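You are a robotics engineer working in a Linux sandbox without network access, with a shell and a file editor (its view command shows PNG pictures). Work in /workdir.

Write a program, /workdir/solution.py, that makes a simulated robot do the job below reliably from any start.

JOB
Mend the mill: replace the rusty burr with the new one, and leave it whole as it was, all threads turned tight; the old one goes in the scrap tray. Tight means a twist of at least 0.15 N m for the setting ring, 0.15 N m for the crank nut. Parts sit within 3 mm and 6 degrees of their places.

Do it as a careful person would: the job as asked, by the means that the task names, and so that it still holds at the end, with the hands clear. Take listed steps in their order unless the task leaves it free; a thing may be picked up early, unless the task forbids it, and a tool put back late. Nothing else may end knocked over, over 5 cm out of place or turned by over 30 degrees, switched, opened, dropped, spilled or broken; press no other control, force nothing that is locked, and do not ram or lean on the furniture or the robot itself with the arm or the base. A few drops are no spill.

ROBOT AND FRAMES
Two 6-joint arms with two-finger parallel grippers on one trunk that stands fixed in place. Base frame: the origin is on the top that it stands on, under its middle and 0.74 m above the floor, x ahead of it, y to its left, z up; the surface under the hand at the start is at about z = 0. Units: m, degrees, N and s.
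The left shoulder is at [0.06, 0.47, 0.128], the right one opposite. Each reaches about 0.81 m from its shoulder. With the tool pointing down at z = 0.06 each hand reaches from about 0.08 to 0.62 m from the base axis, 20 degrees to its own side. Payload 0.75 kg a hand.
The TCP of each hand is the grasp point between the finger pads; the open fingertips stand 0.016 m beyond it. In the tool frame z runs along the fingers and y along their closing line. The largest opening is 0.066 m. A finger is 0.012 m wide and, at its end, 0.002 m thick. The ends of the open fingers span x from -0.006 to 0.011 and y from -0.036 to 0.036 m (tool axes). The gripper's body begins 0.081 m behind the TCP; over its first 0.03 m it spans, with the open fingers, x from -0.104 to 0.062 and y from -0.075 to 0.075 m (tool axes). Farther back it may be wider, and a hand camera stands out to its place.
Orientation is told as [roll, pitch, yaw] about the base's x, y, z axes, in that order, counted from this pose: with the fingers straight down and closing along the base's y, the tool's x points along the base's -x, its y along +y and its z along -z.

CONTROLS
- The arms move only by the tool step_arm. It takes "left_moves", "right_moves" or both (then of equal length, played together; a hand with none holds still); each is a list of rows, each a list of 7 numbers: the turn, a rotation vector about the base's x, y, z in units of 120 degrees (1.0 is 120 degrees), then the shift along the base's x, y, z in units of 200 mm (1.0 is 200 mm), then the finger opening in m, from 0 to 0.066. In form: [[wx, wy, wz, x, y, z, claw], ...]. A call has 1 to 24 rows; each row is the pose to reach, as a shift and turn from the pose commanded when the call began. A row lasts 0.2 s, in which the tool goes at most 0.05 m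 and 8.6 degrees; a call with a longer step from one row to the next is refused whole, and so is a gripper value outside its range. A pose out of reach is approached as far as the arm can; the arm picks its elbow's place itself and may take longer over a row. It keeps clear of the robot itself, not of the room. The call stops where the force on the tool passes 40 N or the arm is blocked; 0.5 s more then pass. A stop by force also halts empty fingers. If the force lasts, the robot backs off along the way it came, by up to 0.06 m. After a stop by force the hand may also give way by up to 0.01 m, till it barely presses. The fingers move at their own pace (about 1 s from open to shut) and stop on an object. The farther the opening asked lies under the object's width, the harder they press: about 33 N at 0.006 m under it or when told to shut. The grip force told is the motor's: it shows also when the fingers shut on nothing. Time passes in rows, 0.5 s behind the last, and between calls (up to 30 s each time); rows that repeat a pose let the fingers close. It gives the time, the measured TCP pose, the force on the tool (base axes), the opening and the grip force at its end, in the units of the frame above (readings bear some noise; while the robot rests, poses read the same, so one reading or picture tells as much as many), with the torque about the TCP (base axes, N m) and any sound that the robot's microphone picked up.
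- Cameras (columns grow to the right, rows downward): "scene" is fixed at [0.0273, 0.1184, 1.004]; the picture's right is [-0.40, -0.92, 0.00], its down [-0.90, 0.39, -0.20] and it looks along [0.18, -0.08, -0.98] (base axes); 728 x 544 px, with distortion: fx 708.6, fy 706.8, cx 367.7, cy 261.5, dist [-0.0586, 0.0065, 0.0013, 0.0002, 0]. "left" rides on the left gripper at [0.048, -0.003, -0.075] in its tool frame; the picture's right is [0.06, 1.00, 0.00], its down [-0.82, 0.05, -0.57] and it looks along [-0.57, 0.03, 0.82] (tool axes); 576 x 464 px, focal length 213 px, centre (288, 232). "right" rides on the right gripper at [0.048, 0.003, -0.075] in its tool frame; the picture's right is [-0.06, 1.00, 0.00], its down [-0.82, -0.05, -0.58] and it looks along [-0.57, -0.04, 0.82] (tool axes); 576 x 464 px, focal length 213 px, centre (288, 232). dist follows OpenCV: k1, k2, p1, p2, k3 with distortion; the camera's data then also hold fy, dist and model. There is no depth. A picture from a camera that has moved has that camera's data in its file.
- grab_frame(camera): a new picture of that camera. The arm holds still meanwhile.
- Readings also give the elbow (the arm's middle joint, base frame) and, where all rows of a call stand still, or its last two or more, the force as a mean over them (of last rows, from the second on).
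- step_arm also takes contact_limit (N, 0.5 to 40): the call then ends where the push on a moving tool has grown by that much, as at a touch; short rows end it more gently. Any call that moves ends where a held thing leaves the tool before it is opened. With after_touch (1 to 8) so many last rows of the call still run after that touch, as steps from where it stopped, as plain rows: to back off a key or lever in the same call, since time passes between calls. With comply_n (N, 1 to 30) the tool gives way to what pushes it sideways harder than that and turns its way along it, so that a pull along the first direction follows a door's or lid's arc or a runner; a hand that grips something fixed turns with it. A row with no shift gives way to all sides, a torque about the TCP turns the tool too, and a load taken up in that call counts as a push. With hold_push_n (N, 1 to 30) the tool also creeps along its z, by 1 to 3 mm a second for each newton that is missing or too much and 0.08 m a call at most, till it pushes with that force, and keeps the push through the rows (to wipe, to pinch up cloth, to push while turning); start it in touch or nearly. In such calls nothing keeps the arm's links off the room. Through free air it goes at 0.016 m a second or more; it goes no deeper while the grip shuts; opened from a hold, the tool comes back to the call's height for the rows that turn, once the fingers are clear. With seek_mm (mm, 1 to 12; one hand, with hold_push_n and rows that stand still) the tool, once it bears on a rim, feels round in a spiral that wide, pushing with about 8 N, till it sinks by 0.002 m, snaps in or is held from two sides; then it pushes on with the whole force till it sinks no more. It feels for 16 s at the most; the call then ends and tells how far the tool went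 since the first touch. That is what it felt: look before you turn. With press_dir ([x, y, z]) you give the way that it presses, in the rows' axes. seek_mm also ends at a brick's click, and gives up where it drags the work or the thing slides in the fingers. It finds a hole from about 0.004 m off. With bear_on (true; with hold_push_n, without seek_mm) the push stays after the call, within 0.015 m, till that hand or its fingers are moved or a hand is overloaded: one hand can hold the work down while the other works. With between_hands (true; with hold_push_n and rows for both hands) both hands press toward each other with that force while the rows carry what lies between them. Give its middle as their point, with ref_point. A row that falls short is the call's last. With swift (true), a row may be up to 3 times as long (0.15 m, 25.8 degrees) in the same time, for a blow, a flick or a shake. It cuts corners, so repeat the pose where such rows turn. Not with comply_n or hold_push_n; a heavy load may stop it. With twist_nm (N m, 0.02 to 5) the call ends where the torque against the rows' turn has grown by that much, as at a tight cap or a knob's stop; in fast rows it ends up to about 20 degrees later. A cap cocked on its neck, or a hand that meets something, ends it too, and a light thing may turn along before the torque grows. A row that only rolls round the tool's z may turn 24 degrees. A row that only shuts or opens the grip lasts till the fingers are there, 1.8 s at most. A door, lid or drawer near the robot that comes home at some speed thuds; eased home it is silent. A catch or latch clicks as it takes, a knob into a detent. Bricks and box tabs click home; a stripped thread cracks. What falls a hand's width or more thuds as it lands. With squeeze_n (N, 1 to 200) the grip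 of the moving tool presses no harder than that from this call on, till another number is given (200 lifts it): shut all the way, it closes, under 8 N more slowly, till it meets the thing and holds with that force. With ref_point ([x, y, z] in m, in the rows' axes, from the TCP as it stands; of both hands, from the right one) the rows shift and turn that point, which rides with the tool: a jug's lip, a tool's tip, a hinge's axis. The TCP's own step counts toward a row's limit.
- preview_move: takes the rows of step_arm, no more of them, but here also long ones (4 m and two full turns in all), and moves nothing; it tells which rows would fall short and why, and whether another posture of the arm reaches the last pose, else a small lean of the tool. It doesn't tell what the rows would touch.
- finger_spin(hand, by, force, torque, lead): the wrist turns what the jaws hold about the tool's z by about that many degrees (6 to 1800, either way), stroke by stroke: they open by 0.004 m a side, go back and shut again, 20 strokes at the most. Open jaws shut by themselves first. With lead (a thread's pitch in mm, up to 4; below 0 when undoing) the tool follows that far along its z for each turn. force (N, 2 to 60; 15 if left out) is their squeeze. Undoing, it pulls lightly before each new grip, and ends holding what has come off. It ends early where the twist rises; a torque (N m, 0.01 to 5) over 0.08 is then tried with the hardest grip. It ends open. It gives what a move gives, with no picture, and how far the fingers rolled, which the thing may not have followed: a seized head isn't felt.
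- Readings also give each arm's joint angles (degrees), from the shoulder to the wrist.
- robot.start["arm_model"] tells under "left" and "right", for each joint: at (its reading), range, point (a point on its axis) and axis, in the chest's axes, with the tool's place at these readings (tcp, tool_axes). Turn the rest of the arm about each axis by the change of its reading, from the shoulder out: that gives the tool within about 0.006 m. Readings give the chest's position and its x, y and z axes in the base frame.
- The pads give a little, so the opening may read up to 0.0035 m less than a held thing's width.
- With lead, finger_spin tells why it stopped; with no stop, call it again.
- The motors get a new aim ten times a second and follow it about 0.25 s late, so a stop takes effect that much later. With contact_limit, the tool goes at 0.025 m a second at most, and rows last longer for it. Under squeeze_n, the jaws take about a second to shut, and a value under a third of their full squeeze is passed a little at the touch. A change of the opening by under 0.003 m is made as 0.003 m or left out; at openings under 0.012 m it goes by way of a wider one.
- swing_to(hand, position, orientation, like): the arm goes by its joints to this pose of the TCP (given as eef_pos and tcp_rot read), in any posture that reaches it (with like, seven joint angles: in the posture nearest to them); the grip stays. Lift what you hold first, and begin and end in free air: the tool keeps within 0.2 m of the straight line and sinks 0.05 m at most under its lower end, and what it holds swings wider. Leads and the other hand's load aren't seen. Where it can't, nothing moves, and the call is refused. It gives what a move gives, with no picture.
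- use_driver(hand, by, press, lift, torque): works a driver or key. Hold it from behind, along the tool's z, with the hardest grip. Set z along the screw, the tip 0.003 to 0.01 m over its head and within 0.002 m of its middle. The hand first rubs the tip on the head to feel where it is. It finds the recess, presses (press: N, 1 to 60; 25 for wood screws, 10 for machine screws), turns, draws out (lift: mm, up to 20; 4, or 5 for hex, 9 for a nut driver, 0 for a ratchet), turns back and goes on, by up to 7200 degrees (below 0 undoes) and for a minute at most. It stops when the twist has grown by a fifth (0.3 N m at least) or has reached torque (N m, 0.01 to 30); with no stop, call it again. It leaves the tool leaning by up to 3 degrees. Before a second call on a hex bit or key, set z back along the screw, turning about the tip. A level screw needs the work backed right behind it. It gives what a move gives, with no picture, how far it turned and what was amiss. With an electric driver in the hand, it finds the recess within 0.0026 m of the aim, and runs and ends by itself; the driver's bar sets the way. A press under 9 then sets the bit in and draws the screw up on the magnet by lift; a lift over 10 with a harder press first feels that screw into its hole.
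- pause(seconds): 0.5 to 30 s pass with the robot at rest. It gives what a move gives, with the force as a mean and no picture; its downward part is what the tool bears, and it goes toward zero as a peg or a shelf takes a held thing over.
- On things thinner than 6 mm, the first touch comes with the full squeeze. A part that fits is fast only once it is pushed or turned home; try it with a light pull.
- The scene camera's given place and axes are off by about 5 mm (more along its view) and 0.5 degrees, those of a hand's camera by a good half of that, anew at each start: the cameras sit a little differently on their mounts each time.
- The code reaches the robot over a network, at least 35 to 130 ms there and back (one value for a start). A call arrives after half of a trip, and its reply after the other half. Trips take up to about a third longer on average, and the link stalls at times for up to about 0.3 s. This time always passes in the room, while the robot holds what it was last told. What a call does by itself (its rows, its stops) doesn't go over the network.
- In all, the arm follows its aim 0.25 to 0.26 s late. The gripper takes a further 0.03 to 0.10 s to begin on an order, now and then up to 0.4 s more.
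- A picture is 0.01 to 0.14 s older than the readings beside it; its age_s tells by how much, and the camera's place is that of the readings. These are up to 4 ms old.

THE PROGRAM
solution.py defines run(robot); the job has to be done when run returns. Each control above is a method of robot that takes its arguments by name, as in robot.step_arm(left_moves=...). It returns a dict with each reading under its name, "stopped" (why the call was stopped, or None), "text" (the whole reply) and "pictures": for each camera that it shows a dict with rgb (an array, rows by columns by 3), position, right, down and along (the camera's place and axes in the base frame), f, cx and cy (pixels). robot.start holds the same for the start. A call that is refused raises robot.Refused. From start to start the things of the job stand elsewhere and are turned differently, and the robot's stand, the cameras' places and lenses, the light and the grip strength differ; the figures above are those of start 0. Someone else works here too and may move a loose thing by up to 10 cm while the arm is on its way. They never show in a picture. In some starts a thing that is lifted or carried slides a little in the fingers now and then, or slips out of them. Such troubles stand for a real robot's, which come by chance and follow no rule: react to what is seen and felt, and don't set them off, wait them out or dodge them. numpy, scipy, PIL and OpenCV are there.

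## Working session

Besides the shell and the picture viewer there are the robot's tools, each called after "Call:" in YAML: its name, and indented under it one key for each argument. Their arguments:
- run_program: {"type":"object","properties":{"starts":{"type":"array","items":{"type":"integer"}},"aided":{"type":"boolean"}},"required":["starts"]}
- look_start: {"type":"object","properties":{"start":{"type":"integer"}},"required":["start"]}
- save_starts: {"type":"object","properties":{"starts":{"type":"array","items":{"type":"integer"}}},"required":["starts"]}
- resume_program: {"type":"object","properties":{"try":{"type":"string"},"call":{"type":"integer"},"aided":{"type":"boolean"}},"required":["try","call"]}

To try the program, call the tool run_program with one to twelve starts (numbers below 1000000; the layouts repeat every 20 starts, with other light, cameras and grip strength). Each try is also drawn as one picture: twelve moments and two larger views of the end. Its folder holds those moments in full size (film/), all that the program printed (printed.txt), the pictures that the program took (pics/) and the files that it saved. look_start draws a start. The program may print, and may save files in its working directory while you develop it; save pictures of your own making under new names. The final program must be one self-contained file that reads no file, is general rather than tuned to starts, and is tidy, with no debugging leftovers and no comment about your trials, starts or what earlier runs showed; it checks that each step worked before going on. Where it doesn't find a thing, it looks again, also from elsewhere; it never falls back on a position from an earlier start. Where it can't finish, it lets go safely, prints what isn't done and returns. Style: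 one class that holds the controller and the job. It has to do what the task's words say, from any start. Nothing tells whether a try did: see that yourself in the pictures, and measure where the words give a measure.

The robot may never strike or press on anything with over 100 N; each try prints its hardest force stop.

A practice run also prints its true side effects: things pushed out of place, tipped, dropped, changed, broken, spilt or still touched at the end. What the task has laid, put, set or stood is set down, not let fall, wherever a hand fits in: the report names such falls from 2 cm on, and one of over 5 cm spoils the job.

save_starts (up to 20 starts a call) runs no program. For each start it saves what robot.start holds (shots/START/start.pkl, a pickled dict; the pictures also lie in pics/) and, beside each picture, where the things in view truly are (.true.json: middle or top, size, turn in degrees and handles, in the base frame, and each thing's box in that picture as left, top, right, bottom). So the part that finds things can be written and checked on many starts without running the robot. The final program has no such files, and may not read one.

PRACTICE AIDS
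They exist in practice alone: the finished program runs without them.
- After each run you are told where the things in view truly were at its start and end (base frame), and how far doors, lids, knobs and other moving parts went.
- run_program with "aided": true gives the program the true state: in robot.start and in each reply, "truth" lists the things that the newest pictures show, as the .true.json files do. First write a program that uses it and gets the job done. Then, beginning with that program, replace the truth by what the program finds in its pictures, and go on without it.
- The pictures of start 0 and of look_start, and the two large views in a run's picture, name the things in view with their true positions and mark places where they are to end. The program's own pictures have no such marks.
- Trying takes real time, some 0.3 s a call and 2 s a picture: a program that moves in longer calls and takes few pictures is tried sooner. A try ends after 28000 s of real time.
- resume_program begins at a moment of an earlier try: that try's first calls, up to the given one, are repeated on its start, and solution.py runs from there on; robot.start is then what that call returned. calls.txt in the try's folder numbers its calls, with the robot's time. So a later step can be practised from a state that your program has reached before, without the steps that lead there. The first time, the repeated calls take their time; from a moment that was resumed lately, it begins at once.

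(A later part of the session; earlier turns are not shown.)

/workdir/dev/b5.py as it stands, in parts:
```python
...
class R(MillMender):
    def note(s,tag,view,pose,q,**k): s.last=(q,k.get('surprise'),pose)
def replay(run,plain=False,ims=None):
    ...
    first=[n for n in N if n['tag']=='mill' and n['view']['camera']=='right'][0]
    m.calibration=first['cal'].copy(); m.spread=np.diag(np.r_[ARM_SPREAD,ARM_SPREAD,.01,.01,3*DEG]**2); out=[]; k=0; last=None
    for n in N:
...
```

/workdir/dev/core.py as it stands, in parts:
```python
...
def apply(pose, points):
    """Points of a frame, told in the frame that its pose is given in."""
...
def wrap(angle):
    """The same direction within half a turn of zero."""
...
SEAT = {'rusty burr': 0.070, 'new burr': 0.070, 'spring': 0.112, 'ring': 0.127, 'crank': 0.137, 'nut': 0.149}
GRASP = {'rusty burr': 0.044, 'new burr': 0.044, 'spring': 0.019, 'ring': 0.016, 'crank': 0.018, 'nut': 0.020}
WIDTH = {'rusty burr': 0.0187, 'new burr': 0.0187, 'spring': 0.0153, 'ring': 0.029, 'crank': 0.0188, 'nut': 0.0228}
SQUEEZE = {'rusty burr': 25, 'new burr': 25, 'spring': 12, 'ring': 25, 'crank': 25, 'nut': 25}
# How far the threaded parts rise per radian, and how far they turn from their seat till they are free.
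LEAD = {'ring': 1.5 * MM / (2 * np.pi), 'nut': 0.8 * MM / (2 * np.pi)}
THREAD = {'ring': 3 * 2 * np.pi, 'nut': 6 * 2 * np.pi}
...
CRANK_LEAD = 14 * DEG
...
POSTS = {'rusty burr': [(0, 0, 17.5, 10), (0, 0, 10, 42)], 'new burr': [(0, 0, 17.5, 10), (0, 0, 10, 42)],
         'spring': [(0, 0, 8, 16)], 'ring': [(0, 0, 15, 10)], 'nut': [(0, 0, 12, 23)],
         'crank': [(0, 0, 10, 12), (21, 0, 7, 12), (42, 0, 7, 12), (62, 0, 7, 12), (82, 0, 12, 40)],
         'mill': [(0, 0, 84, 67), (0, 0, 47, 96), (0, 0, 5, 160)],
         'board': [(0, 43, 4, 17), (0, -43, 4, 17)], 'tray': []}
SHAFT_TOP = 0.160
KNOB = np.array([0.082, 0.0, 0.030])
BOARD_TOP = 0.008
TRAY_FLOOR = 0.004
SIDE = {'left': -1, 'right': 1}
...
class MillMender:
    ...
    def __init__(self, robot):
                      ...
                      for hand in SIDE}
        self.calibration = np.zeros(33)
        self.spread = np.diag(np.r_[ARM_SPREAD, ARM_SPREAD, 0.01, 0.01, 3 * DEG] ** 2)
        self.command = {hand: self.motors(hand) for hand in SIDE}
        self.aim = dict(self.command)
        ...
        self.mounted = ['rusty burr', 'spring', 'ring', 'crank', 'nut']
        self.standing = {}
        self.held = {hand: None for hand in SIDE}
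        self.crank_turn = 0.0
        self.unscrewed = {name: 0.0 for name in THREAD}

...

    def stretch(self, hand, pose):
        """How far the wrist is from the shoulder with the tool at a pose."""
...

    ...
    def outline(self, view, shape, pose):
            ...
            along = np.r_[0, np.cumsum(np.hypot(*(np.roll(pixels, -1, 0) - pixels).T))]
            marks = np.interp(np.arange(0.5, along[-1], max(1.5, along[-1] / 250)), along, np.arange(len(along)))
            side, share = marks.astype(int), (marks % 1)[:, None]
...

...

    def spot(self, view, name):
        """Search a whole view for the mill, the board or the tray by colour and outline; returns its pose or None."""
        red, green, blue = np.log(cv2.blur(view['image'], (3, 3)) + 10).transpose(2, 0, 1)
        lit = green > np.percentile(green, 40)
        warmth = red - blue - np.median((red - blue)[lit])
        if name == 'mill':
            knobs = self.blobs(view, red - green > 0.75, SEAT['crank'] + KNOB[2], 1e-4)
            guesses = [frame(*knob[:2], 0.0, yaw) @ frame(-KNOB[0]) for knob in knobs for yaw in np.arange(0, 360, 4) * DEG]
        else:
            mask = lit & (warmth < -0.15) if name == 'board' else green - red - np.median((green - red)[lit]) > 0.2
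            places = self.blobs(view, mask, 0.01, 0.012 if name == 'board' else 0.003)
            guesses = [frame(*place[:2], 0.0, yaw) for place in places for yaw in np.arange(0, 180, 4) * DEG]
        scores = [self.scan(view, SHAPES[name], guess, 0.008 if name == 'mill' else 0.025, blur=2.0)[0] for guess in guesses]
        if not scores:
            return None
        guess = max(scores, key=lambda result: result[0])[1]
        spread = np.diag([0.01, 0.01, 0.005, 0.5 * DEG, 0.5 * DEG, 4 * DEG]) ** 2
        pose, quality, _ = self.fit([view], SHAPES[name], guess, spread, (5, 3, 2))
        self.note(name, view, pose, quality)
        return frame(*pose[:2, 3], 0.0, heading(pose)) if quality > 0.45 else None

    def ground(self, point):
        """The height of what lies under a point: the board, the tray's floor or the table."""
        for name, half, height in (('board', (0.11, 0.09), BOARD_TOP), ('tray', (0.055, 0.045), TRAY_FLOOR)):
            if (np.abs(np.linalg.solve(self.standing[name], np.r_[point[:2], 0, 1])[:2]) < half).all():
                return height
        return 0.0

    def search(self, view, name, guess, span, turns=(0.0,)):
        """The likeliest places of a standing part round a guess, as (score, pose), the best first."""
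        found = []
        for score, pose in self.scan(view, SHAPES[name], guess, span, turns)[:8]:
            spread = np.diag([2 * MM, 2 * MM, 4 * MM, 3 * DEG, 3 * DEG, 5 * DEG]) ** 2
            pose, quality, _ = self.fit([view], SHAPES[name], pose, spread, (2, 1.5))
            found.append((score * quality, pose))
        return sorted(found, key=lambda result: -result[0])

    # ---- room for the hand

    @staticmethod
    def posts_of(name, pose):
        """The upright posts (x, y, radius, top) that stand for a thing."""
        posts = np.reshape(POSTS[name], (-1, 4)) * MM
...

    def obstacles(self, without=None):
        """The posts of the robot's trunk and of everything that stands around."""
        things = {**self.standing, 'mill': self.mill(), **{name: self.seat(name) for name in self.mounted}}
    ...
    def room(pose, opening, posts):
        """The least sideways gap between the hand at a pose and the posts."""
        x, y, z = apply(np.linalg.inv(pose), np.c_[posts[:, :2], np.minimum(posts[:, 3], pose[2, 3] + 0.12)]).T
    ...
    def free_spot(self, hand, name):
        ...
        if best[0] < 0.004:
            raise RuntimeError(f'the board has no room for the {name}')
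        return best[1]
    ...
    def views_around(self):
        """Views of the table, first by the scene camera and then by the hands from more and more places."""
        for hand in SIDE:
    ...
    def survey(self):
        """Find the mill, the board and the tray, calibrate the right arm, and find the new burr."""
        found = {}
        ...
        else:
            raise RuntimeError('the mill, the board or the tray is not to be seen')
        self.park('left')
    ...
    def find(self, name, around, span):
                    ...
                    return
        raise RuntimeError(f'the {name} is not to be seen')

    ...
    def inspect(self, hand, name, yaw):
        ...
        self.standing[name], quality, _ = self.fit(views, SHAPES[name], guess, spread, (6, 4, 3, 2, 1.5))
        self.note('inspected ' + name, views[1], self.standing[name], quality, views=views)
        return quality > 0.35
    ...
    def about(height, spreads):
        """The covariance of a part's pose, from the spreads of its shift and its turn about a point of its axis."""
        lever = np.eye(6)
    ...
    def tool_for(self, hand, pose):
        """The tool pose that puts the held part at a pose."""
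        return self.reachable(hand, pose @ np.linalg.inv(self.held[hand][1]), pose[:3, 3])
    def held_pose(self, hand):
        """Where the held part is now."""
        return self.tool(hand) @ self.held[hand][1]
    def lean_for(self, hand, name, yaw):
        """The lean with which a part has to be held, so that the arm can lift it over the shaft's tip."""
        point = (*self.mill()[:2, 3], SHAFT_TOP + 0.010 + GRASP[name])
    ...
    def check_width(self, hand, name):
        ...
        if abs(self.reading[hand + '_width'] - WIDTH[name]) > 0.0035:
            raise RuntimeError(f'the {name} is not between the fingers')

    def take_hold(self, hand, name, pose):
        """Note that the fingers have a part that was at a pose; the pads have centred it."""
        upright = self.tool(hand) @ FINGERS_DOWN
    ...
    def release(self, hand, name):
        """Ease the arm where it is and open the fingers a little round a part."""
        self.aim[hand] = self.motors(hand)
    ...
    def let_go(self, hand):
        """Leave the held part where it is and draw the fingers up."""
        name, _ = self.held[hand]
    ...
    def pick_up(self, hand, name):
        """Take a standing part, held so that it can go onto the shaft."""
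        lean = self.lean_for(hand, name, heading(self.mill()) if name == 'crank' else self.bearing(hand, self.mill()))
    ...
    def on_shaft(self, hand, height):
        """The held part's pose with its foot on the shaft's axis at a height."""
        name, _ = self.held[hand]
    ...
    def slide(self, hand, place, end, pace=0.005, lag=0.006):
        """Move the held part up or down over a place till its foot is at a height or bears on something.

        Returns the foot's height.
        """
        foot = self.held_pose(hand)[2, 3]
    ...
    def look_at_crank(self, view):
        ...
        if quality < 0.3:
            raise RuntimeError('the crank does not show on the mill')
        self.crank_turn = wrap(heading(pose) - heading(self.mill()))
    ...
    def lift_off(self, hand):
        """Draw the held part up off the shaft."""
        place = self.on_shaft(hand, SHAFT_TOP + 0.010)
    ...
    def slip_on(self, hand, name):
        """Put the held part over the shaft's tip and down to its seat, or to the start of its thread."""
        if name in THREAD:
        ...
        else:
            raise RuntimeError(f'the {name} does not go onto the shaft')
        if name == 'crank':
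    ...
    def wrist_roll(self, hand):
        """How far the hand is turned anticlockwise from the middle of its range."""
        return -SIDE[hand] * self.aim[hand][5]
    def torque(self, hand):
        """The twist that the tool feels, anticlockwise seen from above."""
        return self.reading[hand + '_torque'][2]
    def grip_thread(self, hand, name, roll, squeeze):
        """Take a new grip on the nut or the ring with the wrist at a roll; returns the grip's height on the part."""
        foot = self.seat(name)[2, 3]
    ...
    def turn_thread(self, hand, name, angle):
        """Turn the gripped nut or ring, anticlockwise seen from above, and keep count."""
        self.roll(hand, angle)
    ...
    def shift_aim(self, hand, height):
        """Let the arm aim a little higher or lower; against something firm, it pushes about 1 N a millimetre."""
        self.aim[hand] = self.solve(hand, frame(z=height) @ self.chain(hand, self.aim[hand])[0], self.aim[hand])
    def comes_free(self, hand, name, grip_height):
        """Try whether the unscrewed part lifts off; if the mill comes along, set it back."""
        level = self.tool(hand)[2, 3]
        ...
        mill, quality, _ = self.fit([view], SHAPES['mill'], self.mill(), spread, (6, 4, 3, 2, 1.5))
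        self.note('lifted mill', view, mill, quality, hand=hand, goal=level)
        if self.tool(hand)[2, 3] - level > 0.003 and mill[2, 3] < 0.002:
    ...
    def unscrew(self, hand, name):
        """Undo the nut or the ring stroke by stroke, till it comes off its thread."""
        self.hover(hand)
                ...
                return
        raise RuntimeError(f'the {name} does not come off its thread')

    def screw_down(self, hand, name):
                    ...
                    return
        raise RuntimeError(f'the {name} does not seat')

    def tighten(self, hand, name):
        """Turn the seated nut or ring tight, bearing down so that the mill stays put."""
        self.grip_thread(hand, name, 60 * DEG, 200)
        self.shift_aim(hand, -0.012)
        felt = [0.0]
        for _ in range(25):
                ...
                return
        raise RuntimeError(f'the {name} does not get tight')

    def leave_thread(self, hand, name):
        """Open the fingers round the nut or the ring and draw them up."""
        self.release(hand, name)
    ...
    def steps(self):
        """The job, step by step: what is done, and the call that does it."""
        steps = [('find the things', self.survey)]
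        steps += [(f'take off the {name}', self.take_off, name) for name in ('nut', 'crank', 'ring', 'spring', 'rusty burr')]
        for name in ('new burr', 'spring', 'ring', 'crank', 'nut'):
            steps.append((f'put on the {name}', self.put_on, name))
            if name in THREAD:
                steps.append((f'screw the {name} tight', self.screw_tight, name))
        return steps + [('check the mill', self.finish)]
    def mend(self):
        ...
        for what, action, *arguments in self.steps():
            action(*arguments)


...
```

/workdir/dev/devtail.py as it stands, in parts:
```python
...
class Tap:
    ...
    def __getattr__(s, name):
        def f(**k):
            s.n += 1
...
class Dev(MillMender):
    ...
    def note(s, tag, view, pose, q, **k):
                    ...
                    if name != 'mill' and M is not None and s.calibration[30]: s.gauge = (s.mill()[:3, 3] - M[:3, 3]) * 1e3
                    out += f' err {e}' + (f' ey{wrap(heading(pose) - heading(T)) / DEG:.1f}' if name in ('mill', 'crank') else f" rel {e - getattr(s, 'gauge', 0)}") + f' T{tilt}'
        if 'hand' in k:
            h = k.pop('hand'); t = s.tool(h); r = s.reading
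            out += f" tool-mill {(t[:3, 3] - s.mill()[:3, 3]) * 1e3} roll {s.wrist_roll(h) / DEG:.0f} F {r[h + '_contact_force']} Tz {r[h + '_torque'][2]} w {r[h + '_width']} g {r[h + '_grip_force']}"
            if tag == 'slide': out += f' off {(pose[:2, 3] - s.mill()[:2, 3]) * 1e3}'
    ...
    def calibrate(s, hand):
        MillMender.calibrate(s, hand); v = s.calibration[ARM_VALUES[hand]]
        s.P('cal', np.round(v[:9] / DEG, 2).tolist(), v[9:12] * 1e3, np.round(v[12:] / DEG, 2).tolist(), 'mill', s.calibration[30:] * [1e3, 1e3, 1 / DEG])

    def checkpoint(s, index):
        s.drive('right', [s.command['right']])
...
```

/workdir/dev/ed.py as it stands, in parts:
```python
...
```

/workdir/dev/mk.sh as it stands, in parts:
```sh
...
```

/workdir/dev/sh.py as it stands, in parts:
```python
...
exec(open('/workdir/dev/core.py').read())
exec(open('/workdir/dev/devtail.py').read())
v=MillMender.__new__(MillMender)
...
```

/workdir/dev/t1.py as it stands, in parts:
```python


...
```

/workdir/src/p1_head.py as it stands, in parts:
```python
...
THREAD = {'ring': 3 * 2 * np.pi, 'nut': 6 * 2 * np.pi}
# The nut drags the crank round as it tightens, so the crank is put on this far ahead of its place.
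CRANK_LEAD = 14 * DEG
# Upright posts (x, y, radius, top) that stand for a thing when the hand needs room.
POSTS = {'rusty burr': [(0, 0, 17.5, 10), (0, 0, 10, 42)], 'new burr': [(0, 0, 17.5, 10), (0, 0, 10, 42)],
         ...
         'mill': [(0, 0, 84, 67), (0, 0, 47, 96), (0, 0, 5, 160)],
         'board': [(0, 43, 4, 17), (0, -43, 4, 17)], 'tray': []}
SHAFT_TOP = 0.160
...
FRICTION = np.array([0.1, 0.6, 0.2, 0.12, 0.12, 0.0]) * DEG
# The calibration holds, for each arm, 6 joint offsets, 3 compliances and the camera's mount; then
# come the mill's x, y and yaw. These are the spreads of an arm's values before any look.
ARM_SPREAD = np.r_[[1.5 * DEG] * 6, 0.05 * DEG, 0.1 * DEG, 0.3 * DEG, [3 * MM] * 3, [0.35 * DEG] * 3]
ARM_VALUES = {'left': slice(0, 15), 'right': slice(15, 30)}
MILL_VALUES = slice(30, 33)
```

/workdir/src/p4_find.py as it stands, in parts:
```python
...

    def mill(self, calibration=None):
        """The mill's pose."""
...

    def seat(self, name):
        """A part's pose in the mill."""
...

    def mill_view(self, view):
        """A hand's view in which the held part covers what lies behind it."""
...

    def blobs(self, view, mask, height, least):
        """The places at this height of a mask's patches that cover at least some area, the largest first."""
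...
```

```bash
cd /workdir; cp -r src src_028; cat > /tmp/e2.py <<'EOF'
exec(open('/workdir/dev/ed.py').read())
# ---- head
between(h,"# The nut drags the crank","# Upright posts","# The nut drags the crank round as it tightens, so the crank is first set this far ahead of its place.\nCRANK_LEAD = 4 * DEG\n")
sub(h,"""'board': [(0, 43, 4, 17), (0, -43, 4, 17)], 'tray': []}""","""'board': [(0, 43, 4, 17), (0, -43, 4, 17)]}
HALF_SIZE = {'board': np.array([0.11, 0.09]), 'tray': np.array([0.055, 0.045])}""")
between(h,"# The calibration holds","ARM_SPREAD","""# The calibration holds, for each arm, 6 joint offsets, 3 compliances and the camera's mount; then
# come x, y and yaw of the mill and of the board. These are the spreads of an arm's values before any look.
""")
sub(h,"MILL_VALUES = slice(30, 33)\n","""PLACE_VALUES = {'mill': slice(30, 33), 'board': slice(33, 36)}
# Where a hand looks from to calibrate: at what, how high and how far back, and its roll, lean and sway in degrees.
LOOKOUTS = [('mill', 0.25, 0.02, 0, 0, 0), ('mill', 0.23, 0.0, 110, 0, 0), ('mill', 0.22, 0.05, 0, 25, 0),
            ('mill', 0.23, 0.0, -110, 0, 0), ('mill', 0.23, 0.02, -30, 10, 20), ('mill', 0.23, 0.02, 30, 10, -20),
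            ('mill', 0.22, 0.0, 0, 0, 0), ('mill', 0.22, 0.16, 0, 0, 0),
            ('board', 0.2, 0.02, 0, 0, 0), ('board', 0.13, -0.05, 140, 0, 0), ('board', 0.12, 0.06, 0, 0, 0)]
# The right arm works a thread well up to this distance from its shoulder.
THREAD_REACH = 0.52
""")
# ---- arm
sub(a,"""        self.calibration = np.zeros(33)
        self.spread = np.diag(np.r_[ARM_SPREAD, ARM_SPREAD, 0.01, 0.01, 3 * DEG] ** 2)
""","""        self.calibration = np.zeros(36)
        self.spread = np.diag(np.r_[ARM_SPREAD, ARM_SPREAD, np.zeros(6)] ** 2)
""")
sub(a,"        self.standing = {}\n","        self.standing = {}\n        self.home = self.tray = None\n")
sub(v,"max(1.5, along[-1] / 250))","np.clip(along[-1] / 250, 1.5, 5))")
# ---- find
between(f,"    def mill(self","    def seat(",'''    def place(self, name, calibration=None):
        """The pose of the mill or the board."""
        x, y, yaw = (self.calibration if calibration is None else calibration)[PLACE_VALUES[name]]
        return frame(x, y, 0.0, yaw)

    def mill(self):
        """The mill's pose."""
        return self.place('mill')

    def set_place(self, name, pose):
        """Note that the mill or the board stands about at a new pose."""
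        values = PLACE_VALUES[name]
        self.calibration[values] = *pose[:2, 3], heading(pose)
        self.spread[values] = self.spread[:, values] = 0.0
        self.spread[values, values] = np.diag([4 * MM, 4 * MM, 1.5 * DEG]) ** 2

''')
between(f,"    def mill_view(","    def blobs(",'''    def past_load(self, view):
        """A hand's view in which the held part covers what lies behind it."""
        held = self.held[view['camera']]
        return self.behind(view, [(held[0], view['tool'] @ held[1])] if held else [])

    def track(self, view, name, shift=0.0, turn=0.0):
        """Refine the arm's calibration and the pose of the mill or the board from a hand's view.

        The shift and turn say how far the thing may have gone since it was last seen. Returns the share of
        its outline that showed, or zero if the view was of no use.
        """
        self.place_camera(view)
        hand, guess = view['camera'], self.place(name)
        drift = np.zeros(36)
        drift[ARM_VALUES[hand]], drift[PLACE_VALUES[name]] = 0.01 * ARM_SPREAD, (shift, shift, turn)
        spread = self.spread + np.diag(drift ** 2)
        slope = np.zeros((6, 36))
        for index in np.r_[ARM_VALUES[hand], PLACE_VALUES[name]]:
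            other = self.calibration + 1e-5 * np.eye(36)[index]
            slope[:, index] = gap(guess, view['pose'] @ np.linalg.solve(self.true_camera(view, other),
                                                                        self.place(name, other))) / 1e-5
        joints = slope[:, ARM_VALUES[hand]][:, :6]
        expected = (slope @ spread @ slope.T + joints @ joints.T * (0.03 * DEG) ** 2
                    + np.diag(np.repeat([0.15 * MM, 0.05 * DEG], 3) ** 2))
        shape = self.mill_shape() if name == 'mill' else SHAPES[name]
        pose, quality, after = self.match(self.past_load(view), shape, guess, expected)
        surprise = gap(guess, pose) @ np.linalg.solve(expected, gap(guess, pose))
        self.note(name, view, pose, quality, surprise=surprise)
        if quality < 0.45 or surprise > 80:
            return 0.0
        gain = spread @ slope.T @ np.linalg.inv(expected)
        self.calibration = self.calibration + gain @ gap(guess, pose)
        self.spread = spread - gain @ (expected - after) @ gain.T
        self.place_camera(view)
        return quality

    def match(self, view, shape, guess, spread):
        """Fit a big shape from several starts, as many as the guess's covariance calls for; returns the best fit."""
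        sigma = np.sqrt(np.diag(spread))
        span = 3 * np.hypot(*sigma[:2]) + 3 * MM
        turns = np.arange(-(sigma[5] // DEG), sigma[5] // DEG + 1) * 3 * DEG
        loose = spread + np.diag(np.repeat([1 * MM, 0.3 * DEG], 3) ** 2)
        starts = [self.fit([view], shape, guess, loose, (6, 4, 2))[0]]
        tilts = [(0, 0)] + [(-1, -1), (-1, 1), (1, -1), (1, 1)] * int(sigma[3:5].max() > DEG)
        for tilt in tilts:
            scanned = self.scan(view, shape, guess @ twist([0, 0, 0, *(sigma[3:5] * tilt), 0]), span, turns,
                                blur=2.0 if span > 0.015 else 1.0)[0][1]
            starts.append(self.fit([view], shape, scanned, loose, (8, 6, 4, 3) if span > 0.015 else (3, 2))[0])
        return max((self.fit([view], shape, guess, spread, (2, 1.5), start) for start in starts),
                   key=lambda result: result[1])

    def watch(self, hand, name='mill'):
        """Look at the mill or the board from where the hand is and follow it if it has moved; returns the view."""
        view = self.look(hand)
        if not (self.track(view, name, 2 * MM, 2.5 * DEG) or self.track(view, name, 0.02, 6 * DEG)):
            raise RuntimeError(f'the {name} is not where it was')
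        return view

    def calibrate(self, hand):
        """Look at the mill and the board from several sides, till the arm knows where its tool truly is.

        One view that is read wrongly can spoil the rest, so poor results are worked out again in other orders.
        """
        before, looks, qualities = (self.calibration, self.spread), [], []
        for name, height, back, roll, lean, sway in LOOKOUTS:
            if name == 'mill' or hand == 'right':
                above = frame(*self.place(name)[:2, 3], height, self.bearing(hand, self.place(name)))
                self.move(hand, self.reachable(hand, above @ twist([-back, 0, 0, sway * DEG, -lean * DEG, 0])
                                               @ frame(yaw=roll * DEG) @ FINGERS_DOWN), rest=1)
                looks.append((self.look(hand), name))
                qualities.append(self.track(*looks[-1]))
        results = [(np.mean(qualities), self.calibration, self.spread)]
        while len(results) < 5 and max(result[0] for result in results) < 0.75:
            self.calibration, self.spread = before
            looks = looks[2:] + looks[:2]
            results.append((np.mean([self.track(*look) for look in looks]), self.calibration, self.spread))
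        quality, self.calibration, self.spread = max(results, key=lambda result: result[0])
        if quality < 0.5:
            self.calibration, self.spread = before
            raise RuntimeError(f'the {hand} hand does not see the mill well')

''')
EOF
python3 /tmp/e2.py; cat dev/b5.py; cat dev/vt.py
```

```text
import sys; A=sys.argv[1:]; sys.argv=['x']; exec(open('/workdir/dev/sh.py').read().split("if __name__")[0])
import re
def state(run,idx):
    for f in glob.glob(f'/workdir/runs/{run}/ck_*.pkl'):
        i,n,s=pickle.load(open(f,'rb'))
        if i==idx: return n,s
class R(MillMender):
    def note(s,tag,view,pose,q,**k): s.last=(q,k.get('surprise'),pose)
def replay(run,plain=False,ims=None):
    N=notes(run); m=R.__new__(R); m.__dict__.update(state(run,1)[1]); m.unscrewed={'nut':0.,'ring':0.}
    if plain: m.mill_shape=lambda:[(a,b if i<7 else None,c) for i,(a,b,c) in enumerate(MillMender.mill_shape(m))]
    first=[n for n in N if n['tag']=='mill' and n['view']['camera']=='right'][0]
    m.calibration=first['cal'].copy(); m.spread=np.diag(np.r_[ARM_SPREAD,ARM_SPREAD,.01,.01,3*DEG]**2); out=[]; k=0; last=None
    for n in N:
        V=n['view']
        if V['camera']!='right': continue
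        T=V['truth']; M=true_of(T,'mill')[0]
        if n['tag']=='mill':
            if V['call']==last: continue
            last=V['call']; V=full(run,V); m.place_camera(V); k+=1
            m.mounted=[]; m.held={'right':None,'left':None}
            for p in ('rusty burr','new burr','spring','ring','crank','nut'):
                P=true_of(T,p)[0]
                if P is None or np.hypot(*(P-M)[:2,3])>.01: continue
                if P[2,3]<SEAT[p]+.008:
                    m.mounted.append(p)
                    if p in THREAD: m.unscrewed[p]=(P[2,3]-SEAT[p])/LEAD[p]
                    if p=='crank': m.crank_turn=wrap(heading(P)-heading(M))
                else: m.held['right']=(p,np.linalg.solve(V['tool'],frame(*(m.mill()-M)[:3,3])@P))
            ok=m.track_mill(V,*((0,0) if k<=8 else (2*MM,3*DEG))); out.append(m.last[:2]); gauge=(m.mill()-M)[:3,3]
            if ims is not None and k in (1,2,5,8,9,12,19,22,24,26,28,34): ims.append(draw(m,m.mill_view(V),m.mill_shape(),m.mill(),400,f'{k} {m.last[0]:.2f}',pad=.55))
            if k==8: print(' cal',np.round(m.calibration[15:21]/DEG,2),m.calibration[24:27]*1e3,np.round(m.calibration[27:30]/DEG,2).tolist())
        elif n['tag'].startswith('held') and V['call']==last:
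            V=full(run,V); name=nameof(n['tag']); m.place_camera(V); P=true_of(T,name)[0]; P=frame(*(P[:3,3]+gauge),heading(P) if name=='crank' else heading(V['tool']@FINGERS_DOWN))
            sp=m.about(GRASP[name],[2*MM,2*MM,2*MM,1*DEG,1*DEG,2*DEG]); Q,q,_=m.fit([V],SHAPES[name],P,sp,(3,2,1.5,1.5))
            print(f"  {V['call']} {name:9s} q{q:.2f}",gap(P,Q)*U,end=';')
    o=np.array(out); print('\n q',np.percentile(o[:,0],[0,10,50]).round(2).tolist(),'S',np.percentile(o[:,1],[50,90,100]))
if __name__=='__main__':
  for run in A:
    for plain in (True,False):
        print(run,'plain' if plain else 'parts'); ims=[] if not plain else None; replay(run,plain,ims)
  mont(ims,4,'/workdir/v/a.png')
import sys,json,glob,pickle,time,numpy as np,cv2
sys.path.insert(0,'/workdir/dev')
src=open('/workdir/src/p1_head.py').read()+'\nclass V:\n'+open('/workdir/src/p3_vision.py').read()
exec(src)
np.set_printoptions(precision=2,suppress=True,linewidth=200,sign=" ")
def mont(ims,cols,out):
    ims=list(ims)
    while len(ims)%cols: ims.append(ims[0]*0)
    cv2.imwrite(out,np.vstack([np.hstack(ims[i:i+cols]) for i in range(0,len(ims),cols)])[...,::-1])
def mkview(p,pose=None):
    T=np.eye(4); T[:3,:3]=Rotation.from_matrix(np.array([p['right'],p['down'],p['along']]).T).as_matrix(); T[:3,3]=p['position']
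    return dict(image=p['rgb'].astype(np.float32),pose=T if pose is None else pose,focal=np.array([p['f'],p.get('fy',p['f'])]),centre=np.array([p['cx'],p['cy']])-.5,dist=p.get('dist'),covered=[],fields={})
def draw(v,view,shape,pose,sz=400,txt='',gamma=.7,pad=.62,cov=False):
    P,n,c=v.outline(view,shape,pose); x=v.project(view,apply(pose,P)); al=v.project(view,apply(pose,np.concatenate([s[2] for s in shape]))) if len(x)<5 else x
    m=(al.min(0)+al.max(0))/2; r=max((al.max(0)-al.min(0)).max()*pad,12); k=sz/2/r
    M=np.array([[k,0,sz/2-k*m[0]],[0,k,sz/2-k*m[1]]]); im=cv2.warpAffine((255*(view['image']/255.)**gamma).astype(np.uint8),M,(sz,sz),flags=cv2.INTER_CUBIC)
    for q in x: cv2.circle(im,tuple(int(16*a) for a in M@[*q,1]),16,(0,255,0),-1,cv2.LINE_AA,4)
    if cov:
        for h in view['covered']: cv2.polylines(im,[(np.c_[h[1],np.ones(len(h[1]))]@M.T).clip(-9000,9000).astype(np.int32)],True,(255,0,255),1)
    cv2.putText(im,txt,(3,14),0,.45,(0,255,255)); return im
```

```bash
cd /workdir; grep -h "inspect" runs/028_start*/log.txt | awk '{n=$4; if(n=="new")n="burr"; for(i=4;i<=NF;i++) if($i~/^q0/){a[$3" "n]=a[$3" "n]" "substr($i,3)}} END{for(k in a)print k,a[k]}' | sort
cat > /tmp/e3.py <<'EOF'
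exec(open('/workdir/dev/ed.py').read())
s=open(f).read(); s=s[:s.index("    def spot(")]
s+='''    def spot(self, view, name):
        """Search a view for the mill, the board or the tray by colour and outline; returns its pose or None."""
        red, green, blue = np.log(cv2.blur(view['image'], (3, 3)) + 10).transpose(2, 0, 1)
        lit = green > np.percentile(green, 40)
        if name != 'mill':
            tint = blue - red if name == 'board' else green - red
            mask = (tint - np.median(tint[lit]) > 0.15) & lit if name == 'board' else tint - np.median(tint[lit]) > 0.2
            places = self.blobs(view, mask, 0.01, 0.012 if name == 'board' else 0.003)
            span, guesses = 0.025, [frame(*place[:2], 0.0, yaw) for place in places for yaw in np.arange(45) * 4 * DEG]
        elif self.home is None:
            knobs = self.blobs(view, red - green > 0.75, SEAT['crank'] + KNOB[2], 1e-4)
            span, guesses = 0.008, [frame(*knob[:2], 0.0, yaw) @ frame(-KNOB[0])
                                    for knob in knobs for yaw in np.arange(90) * 4 * DEG]
        else:
            span, guesses = 0.12, [self.mill() @ frame(yaw=turn) for turn in np.arange(-11, 12) * 4 * DEG]
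        scores = [self.scan(view, SHAPES[name], guess, span, blur=2.0)[0] for guess in guesses]
        if not scores:
            return None
        guess = max(scores, key=lambda result: result[0])[1]
        spread = np.diag([0.01, 0.01, 0.005, 0.5 * DEG, 0.5 * DEG, 4 * DEG]) ** 2
        pose, quality, _ = self.fit([view], SHAPES[name], guess, spread, (5, 3, 2))
        self.note(name, view, pose, quality)
        return frame(*pose[:2, 3], 0.0, heading(pose)) if quality > 0.45 else None

    def search(self, view, name, guess, span):
        """The likeliest places of a standing part round a guess, as (score, pose), the best first."""
        turns = [0.0] if name != 'crank' else np.arange(72) * 5 * DEG if span > 0.05 else np.arange(-4, 5) * 3 * DEG
        spread = np.diag([2 * MM, 2 * MM, 3 * MM, 3 * DEG, 3 * DEG, 5 * DEG]) ** 2
        found = []
        for score, pose in self.scan(view, SHAPES[name], guess, span, turns)[:10]:
            pose, quality, _ = self.fit([view], SHAPES[name], pose, spread, (2, 1.5))
            found.append((score * quality, pose))
        return sorted(found, key=lambda result: -result[0])

    def sits(self, view, name):
        """Whether a hand's view shows the topmost part at its seat in the mill."""
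        spread = np.diag([1 * MM, 1 * MM, 2 * MM, 1 * DEG, 3 * DEG, 3 * DEG]) ** 2
        pose, quality, _ = self.fit([view], SHAPES[name], self.seat(name), spread)
        self.note('sits ' + name, view, pose, quality, change=gap(self.seat(name), pose))
        return quality > 0.35 and np.linalg.norm(gap(self.seat(name), pose)[:3]) < 3 * MM

    def tints(self, view, points):
        """The logarithms of red, green and blue at those of some points that a view shows."""
        pixels = self.project(view, points)
        shown = ((pixels > 0) & (pixels < np.array(view['image'].shape[1::-1]) - 1)).all(1)
        for hull in view['covered']:
            shown &= self.outside(hull, pixels) > 5
        columns, rows = pixels[shown].round().astype(int).T
        return np.log(cv2.blur(view['image'], (3, 3))[rows, columns] + 10)

    def is_bare(self, view, posts):
        """Whether a view shows nothing but the white board where these posts are to stand."""
        grid = np.stack(np.meshgrid(np.arange(-105, 106, 2), np.arange(-85, 86, 2), 8), -1).reshape(-1, 3) * MM
        grid = apply(self.place('board'), grid)
        near = (np.linalg.norm(grid[:, None, :2] - posts[:, :2], axis=2) < posts[:, 2] + 0.004).any(1)
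        change = self.tints(view, grid[near]) - np.median(self.tints(view, grid), axis=0)
        odd = (change.mean(1) < -1.1) | (np.abs(change[:, 0] - change[:, 2]) > 0.4)
        self.note('bare', None, None, 0, odd=odd.sum(), of=len(odd))
        return odd.sum() < 5

    def is_scrapped(self):
        """Whether the scene camera shows something rusty in the teal tray."""
        grid = np.stack(np.meshgrid(np.arange(-48, 49, 2), np.arange(-38, 39, 2), 14), -1).reshape(-1, 3) * MM
        red, green, _ = self.tints(self.look('scene'), apply(self.tray, grid)).T
        rusty = red - green - np.median(red - green) > 0.4
        self.note('scrapped', None, None, 0, odd=rusty.sum(), of=len(rusty))
        return rusty.sum() > 60
'''
open(f,'w').write(s)
EOF
python3 /tmp/e3.py
cat > src/p5_job.py <<'EOF'

    # ---- room for the hand

    def is_over(self, name, point, margin=0.0):
        """Whether a point lies over the board or the tray, or within a margin of it."""
        pose = self.tray if name == 'tray' else self.place(name)
        return (np.abs(np.linalg.solve(pose, np.r_[point[:2], 0, 1])[:2]) < HALF_SIZE[name] + margin).all()

    def grounded(self, pose):
        """An upright pose on whatever lies under a pose: the board, the tray's floor or the table."""
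        point = pose[:2, 3]
        height = BOARD_TOP if self.is_over('board', point) else TRAY_FLOOR if self.is_over('tray', point) else 0.0
        return frame(*point, height, heading(pose))

    @staticmethod
    def posts_of(name, pose):
        """The upright posts (x, y, radius, top) that stand for a thing."""
        posts = np.reshape(POSTS[name], (-1, 4)) * MM
        return np.insert(apply(pose, posts[:, [0, 1, 3]]), 2, posts[:, 2], axis=1)

    def obstacles(self, without=None):
        """The posts of the robot's trunk and of everything that stands around."""
        things = {**self.standing, **{name: self.place(name) for name in PLACE_VALUES},
                  **{name: self.seat(name) for name in self.mounted}}
        return np.vstack([(0, 0, 0.03, 1.0)] + [self.posts_of(*thing) for thing in things.items() if thing[0] != without])

    @staticmethod
    def apart(posts, others):
        """The least gap between two sets of posts."""
        return (np.linalg.norm(posts[:, None, :2] - others[:, :2], axis=2) - posts[:, 2:3] - others[:, 2]).min()

    @staticmethod
    def room(pose, opening, posts):
        """The least sideways gap between the hand at a pose and the posts."""
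        x, y, z = apply(np.linalg.inv(pose), np.c_[posts[:, :2], np.minimum(posts[:, 3], pose[2, 3] + 0.12)]).T
        up = FINGERTIP - z
        body = up > 0.085
        beyond = np.maximum(np.where(body, -0.104, -0.006 - 0.2 * up) - x, x - np.where(body, 0.062, 0.011 + 0.2 * up))
        beside = np.abs(y) - np.where(body, 0.075, opening / 2 + 0.003 + 0.5 * up)
        return (np.hypot(beyond.clip(0), beside.clip(0)) - posts[:, 2])[up > -0.005].min()

    def free_spot(self, hand, name, posts):
        """The pose on the board that leaves the held part and the hand the most room among the posts."""
        best = -1.0, None
        for x in np.arange(-0.08, 0.081, 0.01):
            for y in np.arange(-0.06, 0.061, 0.01):
                place = self.place('board') @ frame(x, y, BOARD_TOP)
                if not 0.2 < self.distance(hand, place) < 0.5 or np.linalg.norm((place - self.mill())[:2, 3]) < 0.18:
                    continue
                for roll in np.arange(-120, 121, 30) * DEG:
                    pose = frame(*place[:3, 3], self.bearing(hand, place) + roll)
                    own = self.posts_of(name, pose)
                    if all(self.is_over('board', post, -0.025) for post in own):
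                        space = min(self.apart(own, posts), 0.03,
                                    self.room(self.tool_for(hand, pose), WIDTH[name] + 0.016, posts))
                        best = max(best, (space + 0.04 * np.hypot(x, y) - 0.002 * abs(roll), pose),
                                   key=lambda result: result[0])
        if best[0] < 0.004:
            raise RuntimeError(f'the board has no room for the {name}')
        return best[1]

    # ---- finding things

    def views_around(self):
        """Views of the table, first by the scene camera and then by the hands from more and more places."""
        for hand in SIDE:
            self.park(hand)
        yield self.look('scene')
        for hand in ('right', 'left'):
            for x, y in ((0.28, 0.26), (0.28, 0.08), (0.16, 0.2)):
                self.travel(hand, self.pointing_down((x, -SIDE[hand] * y, 0.26), 0.0))
                yield self.look(hand)
            self.park(hand)

    def spot_all(self):
        """The poses of the mill, the board and the tray."""
        found = {}
        for view in self.views_around():
            for name in sorted({'mill', 'board', 'tray'} - set(found)):
                pose = self.spot(view, name)
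                if pose is not None:
                    found[name] = pose
            if len(found) == 3:
                return found
        raise RuntimeError('the mill, the board or the tray is not to be seen')

    def survey(self):
        """Find the mill, the board and the tray, calibrate the right arm, and find the new burr."""
        self.home = None
        found = self.spot_all()
        self.park('left')
        for name in PLACE_VALUES:
            self.set_place(name, found[name])
        self.spread[30:, 30:] += np.tile(np.diag([0.01, 0.01, 0.0]) ** 2, (2, 2))
        self.calibrate('right')
        shift = np.mean([self.place(name)[:3, 3] - found[name][:3, 3] for name in PLACE_VALUES], axis=0)
        self.scene_shift = self.scene_shift + shift
        self.home, self.tray = self.mill(), frame(*shift) @ found['tray']
        self.standing['new burr'] = next(self.candidates('new burr', self.place('board'), 0.24))

    def survey_again(self):
        """Note where the mill, the board and the tray stand now, in case they have been moved."""
        found = self.spot_all()
        self.park('left')
        self.tray = found['tray']
        for name in PLACE_VALUES:
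            change = gap(self.place(name), found[name])
            if np.hypot(*change[:2]) > 0.008 or abs(np.sin(change[5])) > 3 * DEG:
                self.set_place(name, found[name])

    def candidates(self, name, around, span):
        """Yield the places round a pose where a part seems to stand, from one view after another."""
        taken = self.obstacles(name)
        for view in self.views_around():
            for score, pose in self.search(view, name, frame(*around[:2, 3], BOARD_TOP), span):
                if score > 0.2 and self.apart(np.array([[*pose[:2, 3], 0.0]]), taken) > 0.004:
                    self.note(name, view, pose, score)
                    self.park('left' if name != 'rusty burr' else 'right')
                    yield self.grounded(pose)
                    taken = np.vstack([taken, (*pose[:2, 3], 0.01, 0.0)])
        raise RuntimeError(f'the {name} is not to be seen')

    def locate(self, hand, name):
        """Measure a standing part's pose; if it has gone from its place, search for it."""
        if not self.inspect(hand, name, self.standing[name]):
            self.survey_again()
            for guess in self.candidates(name, self.standing[name], 0.15):
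                if self.inspect(hand, name, guess):
                    break

    def inspect(self, hand, name, guess):
        """Look at a standing part from two sides and note its pose; tells whether it was there."""
        self.fingers(hand, OPEN)
        yaw, _ = self.approach(hand, name, guess)
        aside = yaw - np.copysign(150 * DEG, wrap(yaw - self.bearing(hand, guess)))
        height = 0.11 if np.linalg.norm((guess - self.mill())[:2, 3]) > 0.17 else 0.21
        self.travel(hand, self.reachable(hand, self.pointing_down((*guess[:2, 3], height), aside)))
        views = [self.look(hand)]
        self.track(views[0], 'board', 2 * MM, DEG)
        score, guess = self.search(views[0], name, self.grounded(guess), 0.025)[0]
        self.note('inspect ' + name, views[0], guess, score)
        if score < 0.12:
            return False
        yaw, _ = self.approach(hand, name, self.grounded(guess))
        self.move(hand, *(self.reachable(hand, self.pointing_down((*guess[:2, 3], z), yaw)) for z in (height, 0.08)), rest=1)
        views.append(self.look(hand))
        self.track(views[1], 'board')
        self.place_camera(views[0])
        pose, quality = self.measure(views, name, self.grounded(guess))
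        self.note('inspected ' + name, views[1], pose, quality, views=views)
        if quality > 0.35:
            self.standing[name] = pose
        return quality > 0.35

    def measure(self, views, name, guess):
        """A standing part's pose from close views, and how well it fits. It may lean on an edge or a peg."""
        results = []
        for tilt in [0] + list(16 * DEG * np.exp(2j * np.pi * np.arange(8) / 8)):
            start = self.scan(views[-1], SHAPES[name], guess @ twist([0, 0, 0, tilt.real, tilt.imag, 0]), 0.012)[0][1]
            spread = self.about(GRASP[name] / 2, [2 * MM, 2 * MM, (4 if tilt else 1.5) * MM,
                                                  *[(5 if tilt else 1) * DEG] * 2, 3 * DEG])
            pose, quality, _ = self.fit(views, SHAPES[name], start, spread, (6, 4, 3, 2, 1.5))
            results.append((pose, quality - 0.1) if tilt else (frame(*pose[:3, 3], heading(pose)), quality))
            if results[0][1] > 0.6:
                break
        return max(results, key=lambda result: result[1])

    @staticmethod
    def about(height, spreads):
        """The covariance of a part's pose, from the spreads of its shift and its turn about a point of its axis."""
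        lever = np.eye(6)
        lever[0, 4], lever[1, 3] = -height, height
        return lever @ np.diag(spreads) ** 2 @ lever.T

    # ---- holding things

    def tool_for(self, hand, pose):
        """The tool pose that puts the held part at a pose."""
        return self.reachable(hand, pose @ np.linalg.inv(self.held[hand][1]), pose[:3, 3])

    def held_pose(self, hand):
        """Where the held part is now."""
        return self.tool(hand) @ self.held[hand][1]

    def yaw_at(self, hand, name, mill):
        """The way that the hand faces when it handles a part at the mill."""
        return heading(mill) if name == 'crank' else self.bearing(hand, mill)

    def lean_for(self, hand, name, mill):
        """The lean with which a part has to be held, so that the arm can lift it over the shaft's tip."""
        point, yaw = (*mill[:2, 3], SHAFT_TOP + 0.010 + GRASP[name]), self.yaw_at(hand, name, mill)
        leans = np.arange(0, 25) * DEG * np.sign(np.cos(yaw - self.bearing(hand, mill)))
        return next((lean for lean in leans if self.stretch(hand, self.pointing_down(point, yaw, lean)) <= REACH), leans[-1])

    def grasp(self, name, pose, yaw, lean):
        """The tool pose that grips a part with the hand turned to a yaw; the fingertips stay clear of the ground."""
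        height = max(GRASP[name], FINGERTIP + (0.0025 if pose[2, 3] < 0.03 else 0.0))
        return pose @ self.pointing_down((0, 0, height), yaw - heading(pose), lean)

    def approach(self, hand, name, pose):
        """The yaw and lean with which the hand best takes a standing part."""
        lean = 0.0 if name == 'rusty burr' else self.lean_for(hand, name, self.mill())
        if name == 'crank':
            return heading(pose), lean
        bearing, posts = self.bearing(hand, pose), self.obstacles(name)
        return bearing + max(np.arange(-135, 136, 15) * DEG, key=lambda roll: min(
            self.room(self.grasp(name, pose, bearing + roll, lean), WIDTH[name] + 0.018, posts), 0.02) - 0.001 * abs(roll)), lean

    def grips(self, hand, name):
        """Whether the fingers stand as far apart as a part is wide."""
        return abs(self.reading[hand + '_width'] - WIDTH[name]) < 0.0035

    def shut_on(self, hand, name, squeeze):
        """Shut the fingers and check that the part is between them."""
        self.fingers(hand, 0.0, squeeze_n=squeeze)
        if not self.grips(hand, name):
            raise RuntimeError(f'the {name} is not between the fingers')

    def take_hold(self, hand, name, pose):
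        """Note that the fingers have a part that was at a pose; the pads have centred it."""
        upright = self.tool(hand) @ FINGERS_DOWN
        if name != 'crank':
            pose = pose @ frame(yaw=heading(upright) - heading(pose))
        self.held[hand] = name, FINGERS_DOWN @ twist(gap(upright, pose) * (1, 0, 1, 0, 1, 1))
        self.standing.pop(name, None)
        if name in self.mounted:
            self.mounted.remove(name)

    def check_hold(self, hand, view):
        """Measure how the held part sits in the fingers, where it may have slid or tilted."""
        name, in_hand = self.held[hand]
        if not self.grips(hand, name):
            raise RuntimeError(f'the {name} has slipped out of the fingers')
        guess, pivot = view['tool'] @ in_hand, frame(z=GRASP[name] - 0.008)
        spread = self.about(pivot[2, 3], [1.0 * MM, 0.2 * MM, 0.7 * MM, 0.3 * DEG, 0.7 * DEG, 2 * DEG])
        pose, quality, _ = self.fit([view], SHAPES[name], guess, spread)
        for x, z, tilt in SLIDES:
            slid = guess @ pivot @ twist([x * MM, 0, z * MM, 0, tilt * DEG, 0]) @ np.linalg.inv(pivot)
            other, other_quality, _ = self.fit([view], SHAPES[name], slid, 4 * spread)
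            if other_quality - 0.1 > quality:
                pose, quality = other, other_quality - 0.1
        self.note('held ' + name, view, pose, quality, change=gap(guess, pose))
        if quality > 0.35:
            self.held[hand] = name, np.linalg.solve(view['tool'], pose)

    def release(self, hand, name):
        """Ease the arm where it is and open the fingers a little round a part."""
        self.aim[hand] = self.motors(hand)
        self.ease(hand)
        self.fingers(hand, WIDTH[name] + 0.016)

    def let_go(self, hand):
        """Leave the held part where it is and draw the fingers up."""
        name, _ = self.held[hand]
        self.held[hand] = None
        self.release(hand, name)
        self.rise(hand, self.tool(hand)[2, 3] + 0.04)

    def slide(self, hand, place, end, pace=0.006, lag=0.006):
        """Move the held part up or down over a place till its foot is at a height or bears on something.

        Returns the foot's height.
        """
        foot = self.held_pose(hand)[2, 3]
        heights = np.linspace(foot, end, 2 + int(abs(end - foot) / pace))[1:]
        forces = []
        for height in heights:
            self.move(hand, self.tool_for(hand, frame(z=height - place[2, 3]) @ place), pace=pace * 1.5)
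            foot = self.held_pose(hand)[2, 3]
            forces.append(self.reading[hand + '_contact_force'][2])
            self.note('slide', None, self.held_pose(hand), 0, goal=height, hand=hand)
            if foot - height > lag and end < heights[0] or forces[-1] - max(forces[0], 0.0) > 10:
                break
        return foot

    def pick_up(self, hand, name):
        """Take a standing part, held so that it can go onto the shaft."""
        self.locate(hand, name)
        pose = self.standing[name]
        grasp = self.grasp(name, pose, *self.approach(hand, name, pose))
        above = grasp @ frame(z=-0.02)
        self.fingers(hand, WIDTH[name] + 0.018)
        self.move(hand, above)
        self.settle(hand, above, 1 * MM)
        self.move(hand, *self.line(above, grasp), pace=0.005)
        self.settle(hand, grasp)
        self.shut_on(hand, name, SQUEEZE[name])
        self.take_hold(hand, name, pose)
        self.rise(hand, 0.115)
        self.check_hold(hand, self.look(hand))

    def over_free_spot(self, hand, name):
        """Bring the held part over a bare spot of the board; returns its pose there."""
        posts = self.obstacles()
        for _ in range(5):
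            pose = self.free_spot(hand, name, posts)
            self.travel(hand, self.tool_for(hand, frame(z=0.065) @ pose))
            on_board = np.linalg.solve(self.place('board'), pose)
            view = self.watch(hand, 'board')
            self.check_hold(hand, view)
            pose = self.place('board') @ on_board
            if self.is_bare(self.past_load(view), self.posts_of(name, pose)):
                return pose
            posts = np.vstack([posts, self.posts_of(name, pose)])
        raise RuntimeError(f'the board has no bare spot for the {name}')

    def over_tray(self, hand):
        """Bring the held part over the middle of the tray; returns its pose there."""
        self.travel(hand, self.tool_for(hand, frame(*self.tray[:2, 3], 0.07, self.bearing(hand, self.tray))))
        view = self.look(hand)
        self.check_hold(hand, view)
        spread = np.diag([0.008, 0.008, 0.003, DEG, DEG, 2 * DEG]) ** 2
        tray, quality, _ = self.match(self.past_load(view), SHAPES['tray'], self.tray, spread)
        self.note('tray', view, tray, quality)
        if quality < 0.35:
            raise RuntimeError('the tray is not where it was')
        return frame(*tray[:2, 3], TRAY_FLOOR, self.bearing(hand, tray))

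    def put_down(self, hand, name):
        """Stand the held part on the board, or the rusty burr in the tray."""
        pose = self.over_tray(hand) if name == 'rusty burr' else self.over_free_spot(hand, name)
        self.move(hand, *self.line(self.tool(hand), self.tool_for(hand, frame(z=0.011) @ pose)), pace=0.012)
        foot = self.slide(hand, pose, pose[2, 3] - 0.008, pace=0.002, lag=0.003)
        self.note('down ' + name, None, self.held_pose(hand), 0)
        if foot > pose[2, 3] + 0.007:
            raise RuntimeError(f'something lies under the {name}')
        self.standing[name] = self.grounded(self.held_pose(hand))
        self.let_go(hand)

    # ---- the shaft

    def on_shaft(self, hand, height):
        """The held part's pose with its foot on the shaft's axis at a height."""
        name, _ = self.held[hand]
        return frame(*self.mill()[:2, 3], height, heading(self.seat(name) if name == 'crank' else self.held_pose(hand)))

    def hover(self, hand, name):
        """Go over the mill with the fingers open, ready for a part, and look at it; returns the view."""
        self.fingers(hand, OPEN)
        pose = self.pointing_down((*self.mill()[:2, 3], 0.205), self.yaw_at(hand, name, self.mill()))
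        self.travel(hand, self.reachable(hand, pose))
        return self.watch(hand)

    def look_at_crank(self, hand):
        """Measure how far the crank on the mill is turned from its place; returns its pose."""
        view = self.behind(self.hover(hand, 'crank'), [('nut', self.seat('nut'))] if 'nut' in self.mounted else [])
        place = self.mill() @ frame(z=SEAT['crank'])
        guess = self.scan(view, SHAPES['crank'], place, 1 * MM, np.arange(-35, 36) * DEG)[0][1]
        spread = np.diag([0.5 * MM, 0.5 * MM, 1 * MM, 1 * DEG, 4 * DEG, 2 * DEG]) ** 2
        pose, quality, _ = self.fit([view], SHAPES['crank'], frame(*place[:3, 3], heading(guess)), spread)
        self.note('crank', view, pose, quality)
        if quality < 0.3:
            raise RuntimeError('the crank does not show on the mill')
        self.crank_turn = wrap(heading(pose) - heading(self.mill()))
        return pose

    def set_crank(self, hand):
        """Bring the loose crank to its lead by closing the fingers on its knob, till they all but touch it."""
        self.look_at_crank(hand)
        for _ in range(4):
            if abs(CRANK_LEAD - self.crank_turn) < 1.5 * DEG:
                return
            self.crank_turn += np.clip(CRANK_LEAD - self.crank_turn, -10 * DEG, 10 * DEG)
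            above, pose = (self.reachable(hand, self.seat('crank') @ self.pointing_down(KNOB + (0, 0, z), 0.0))
                           for z in (0.035, 0.008))
            self.move(hand, above, pose, pace=0.02)
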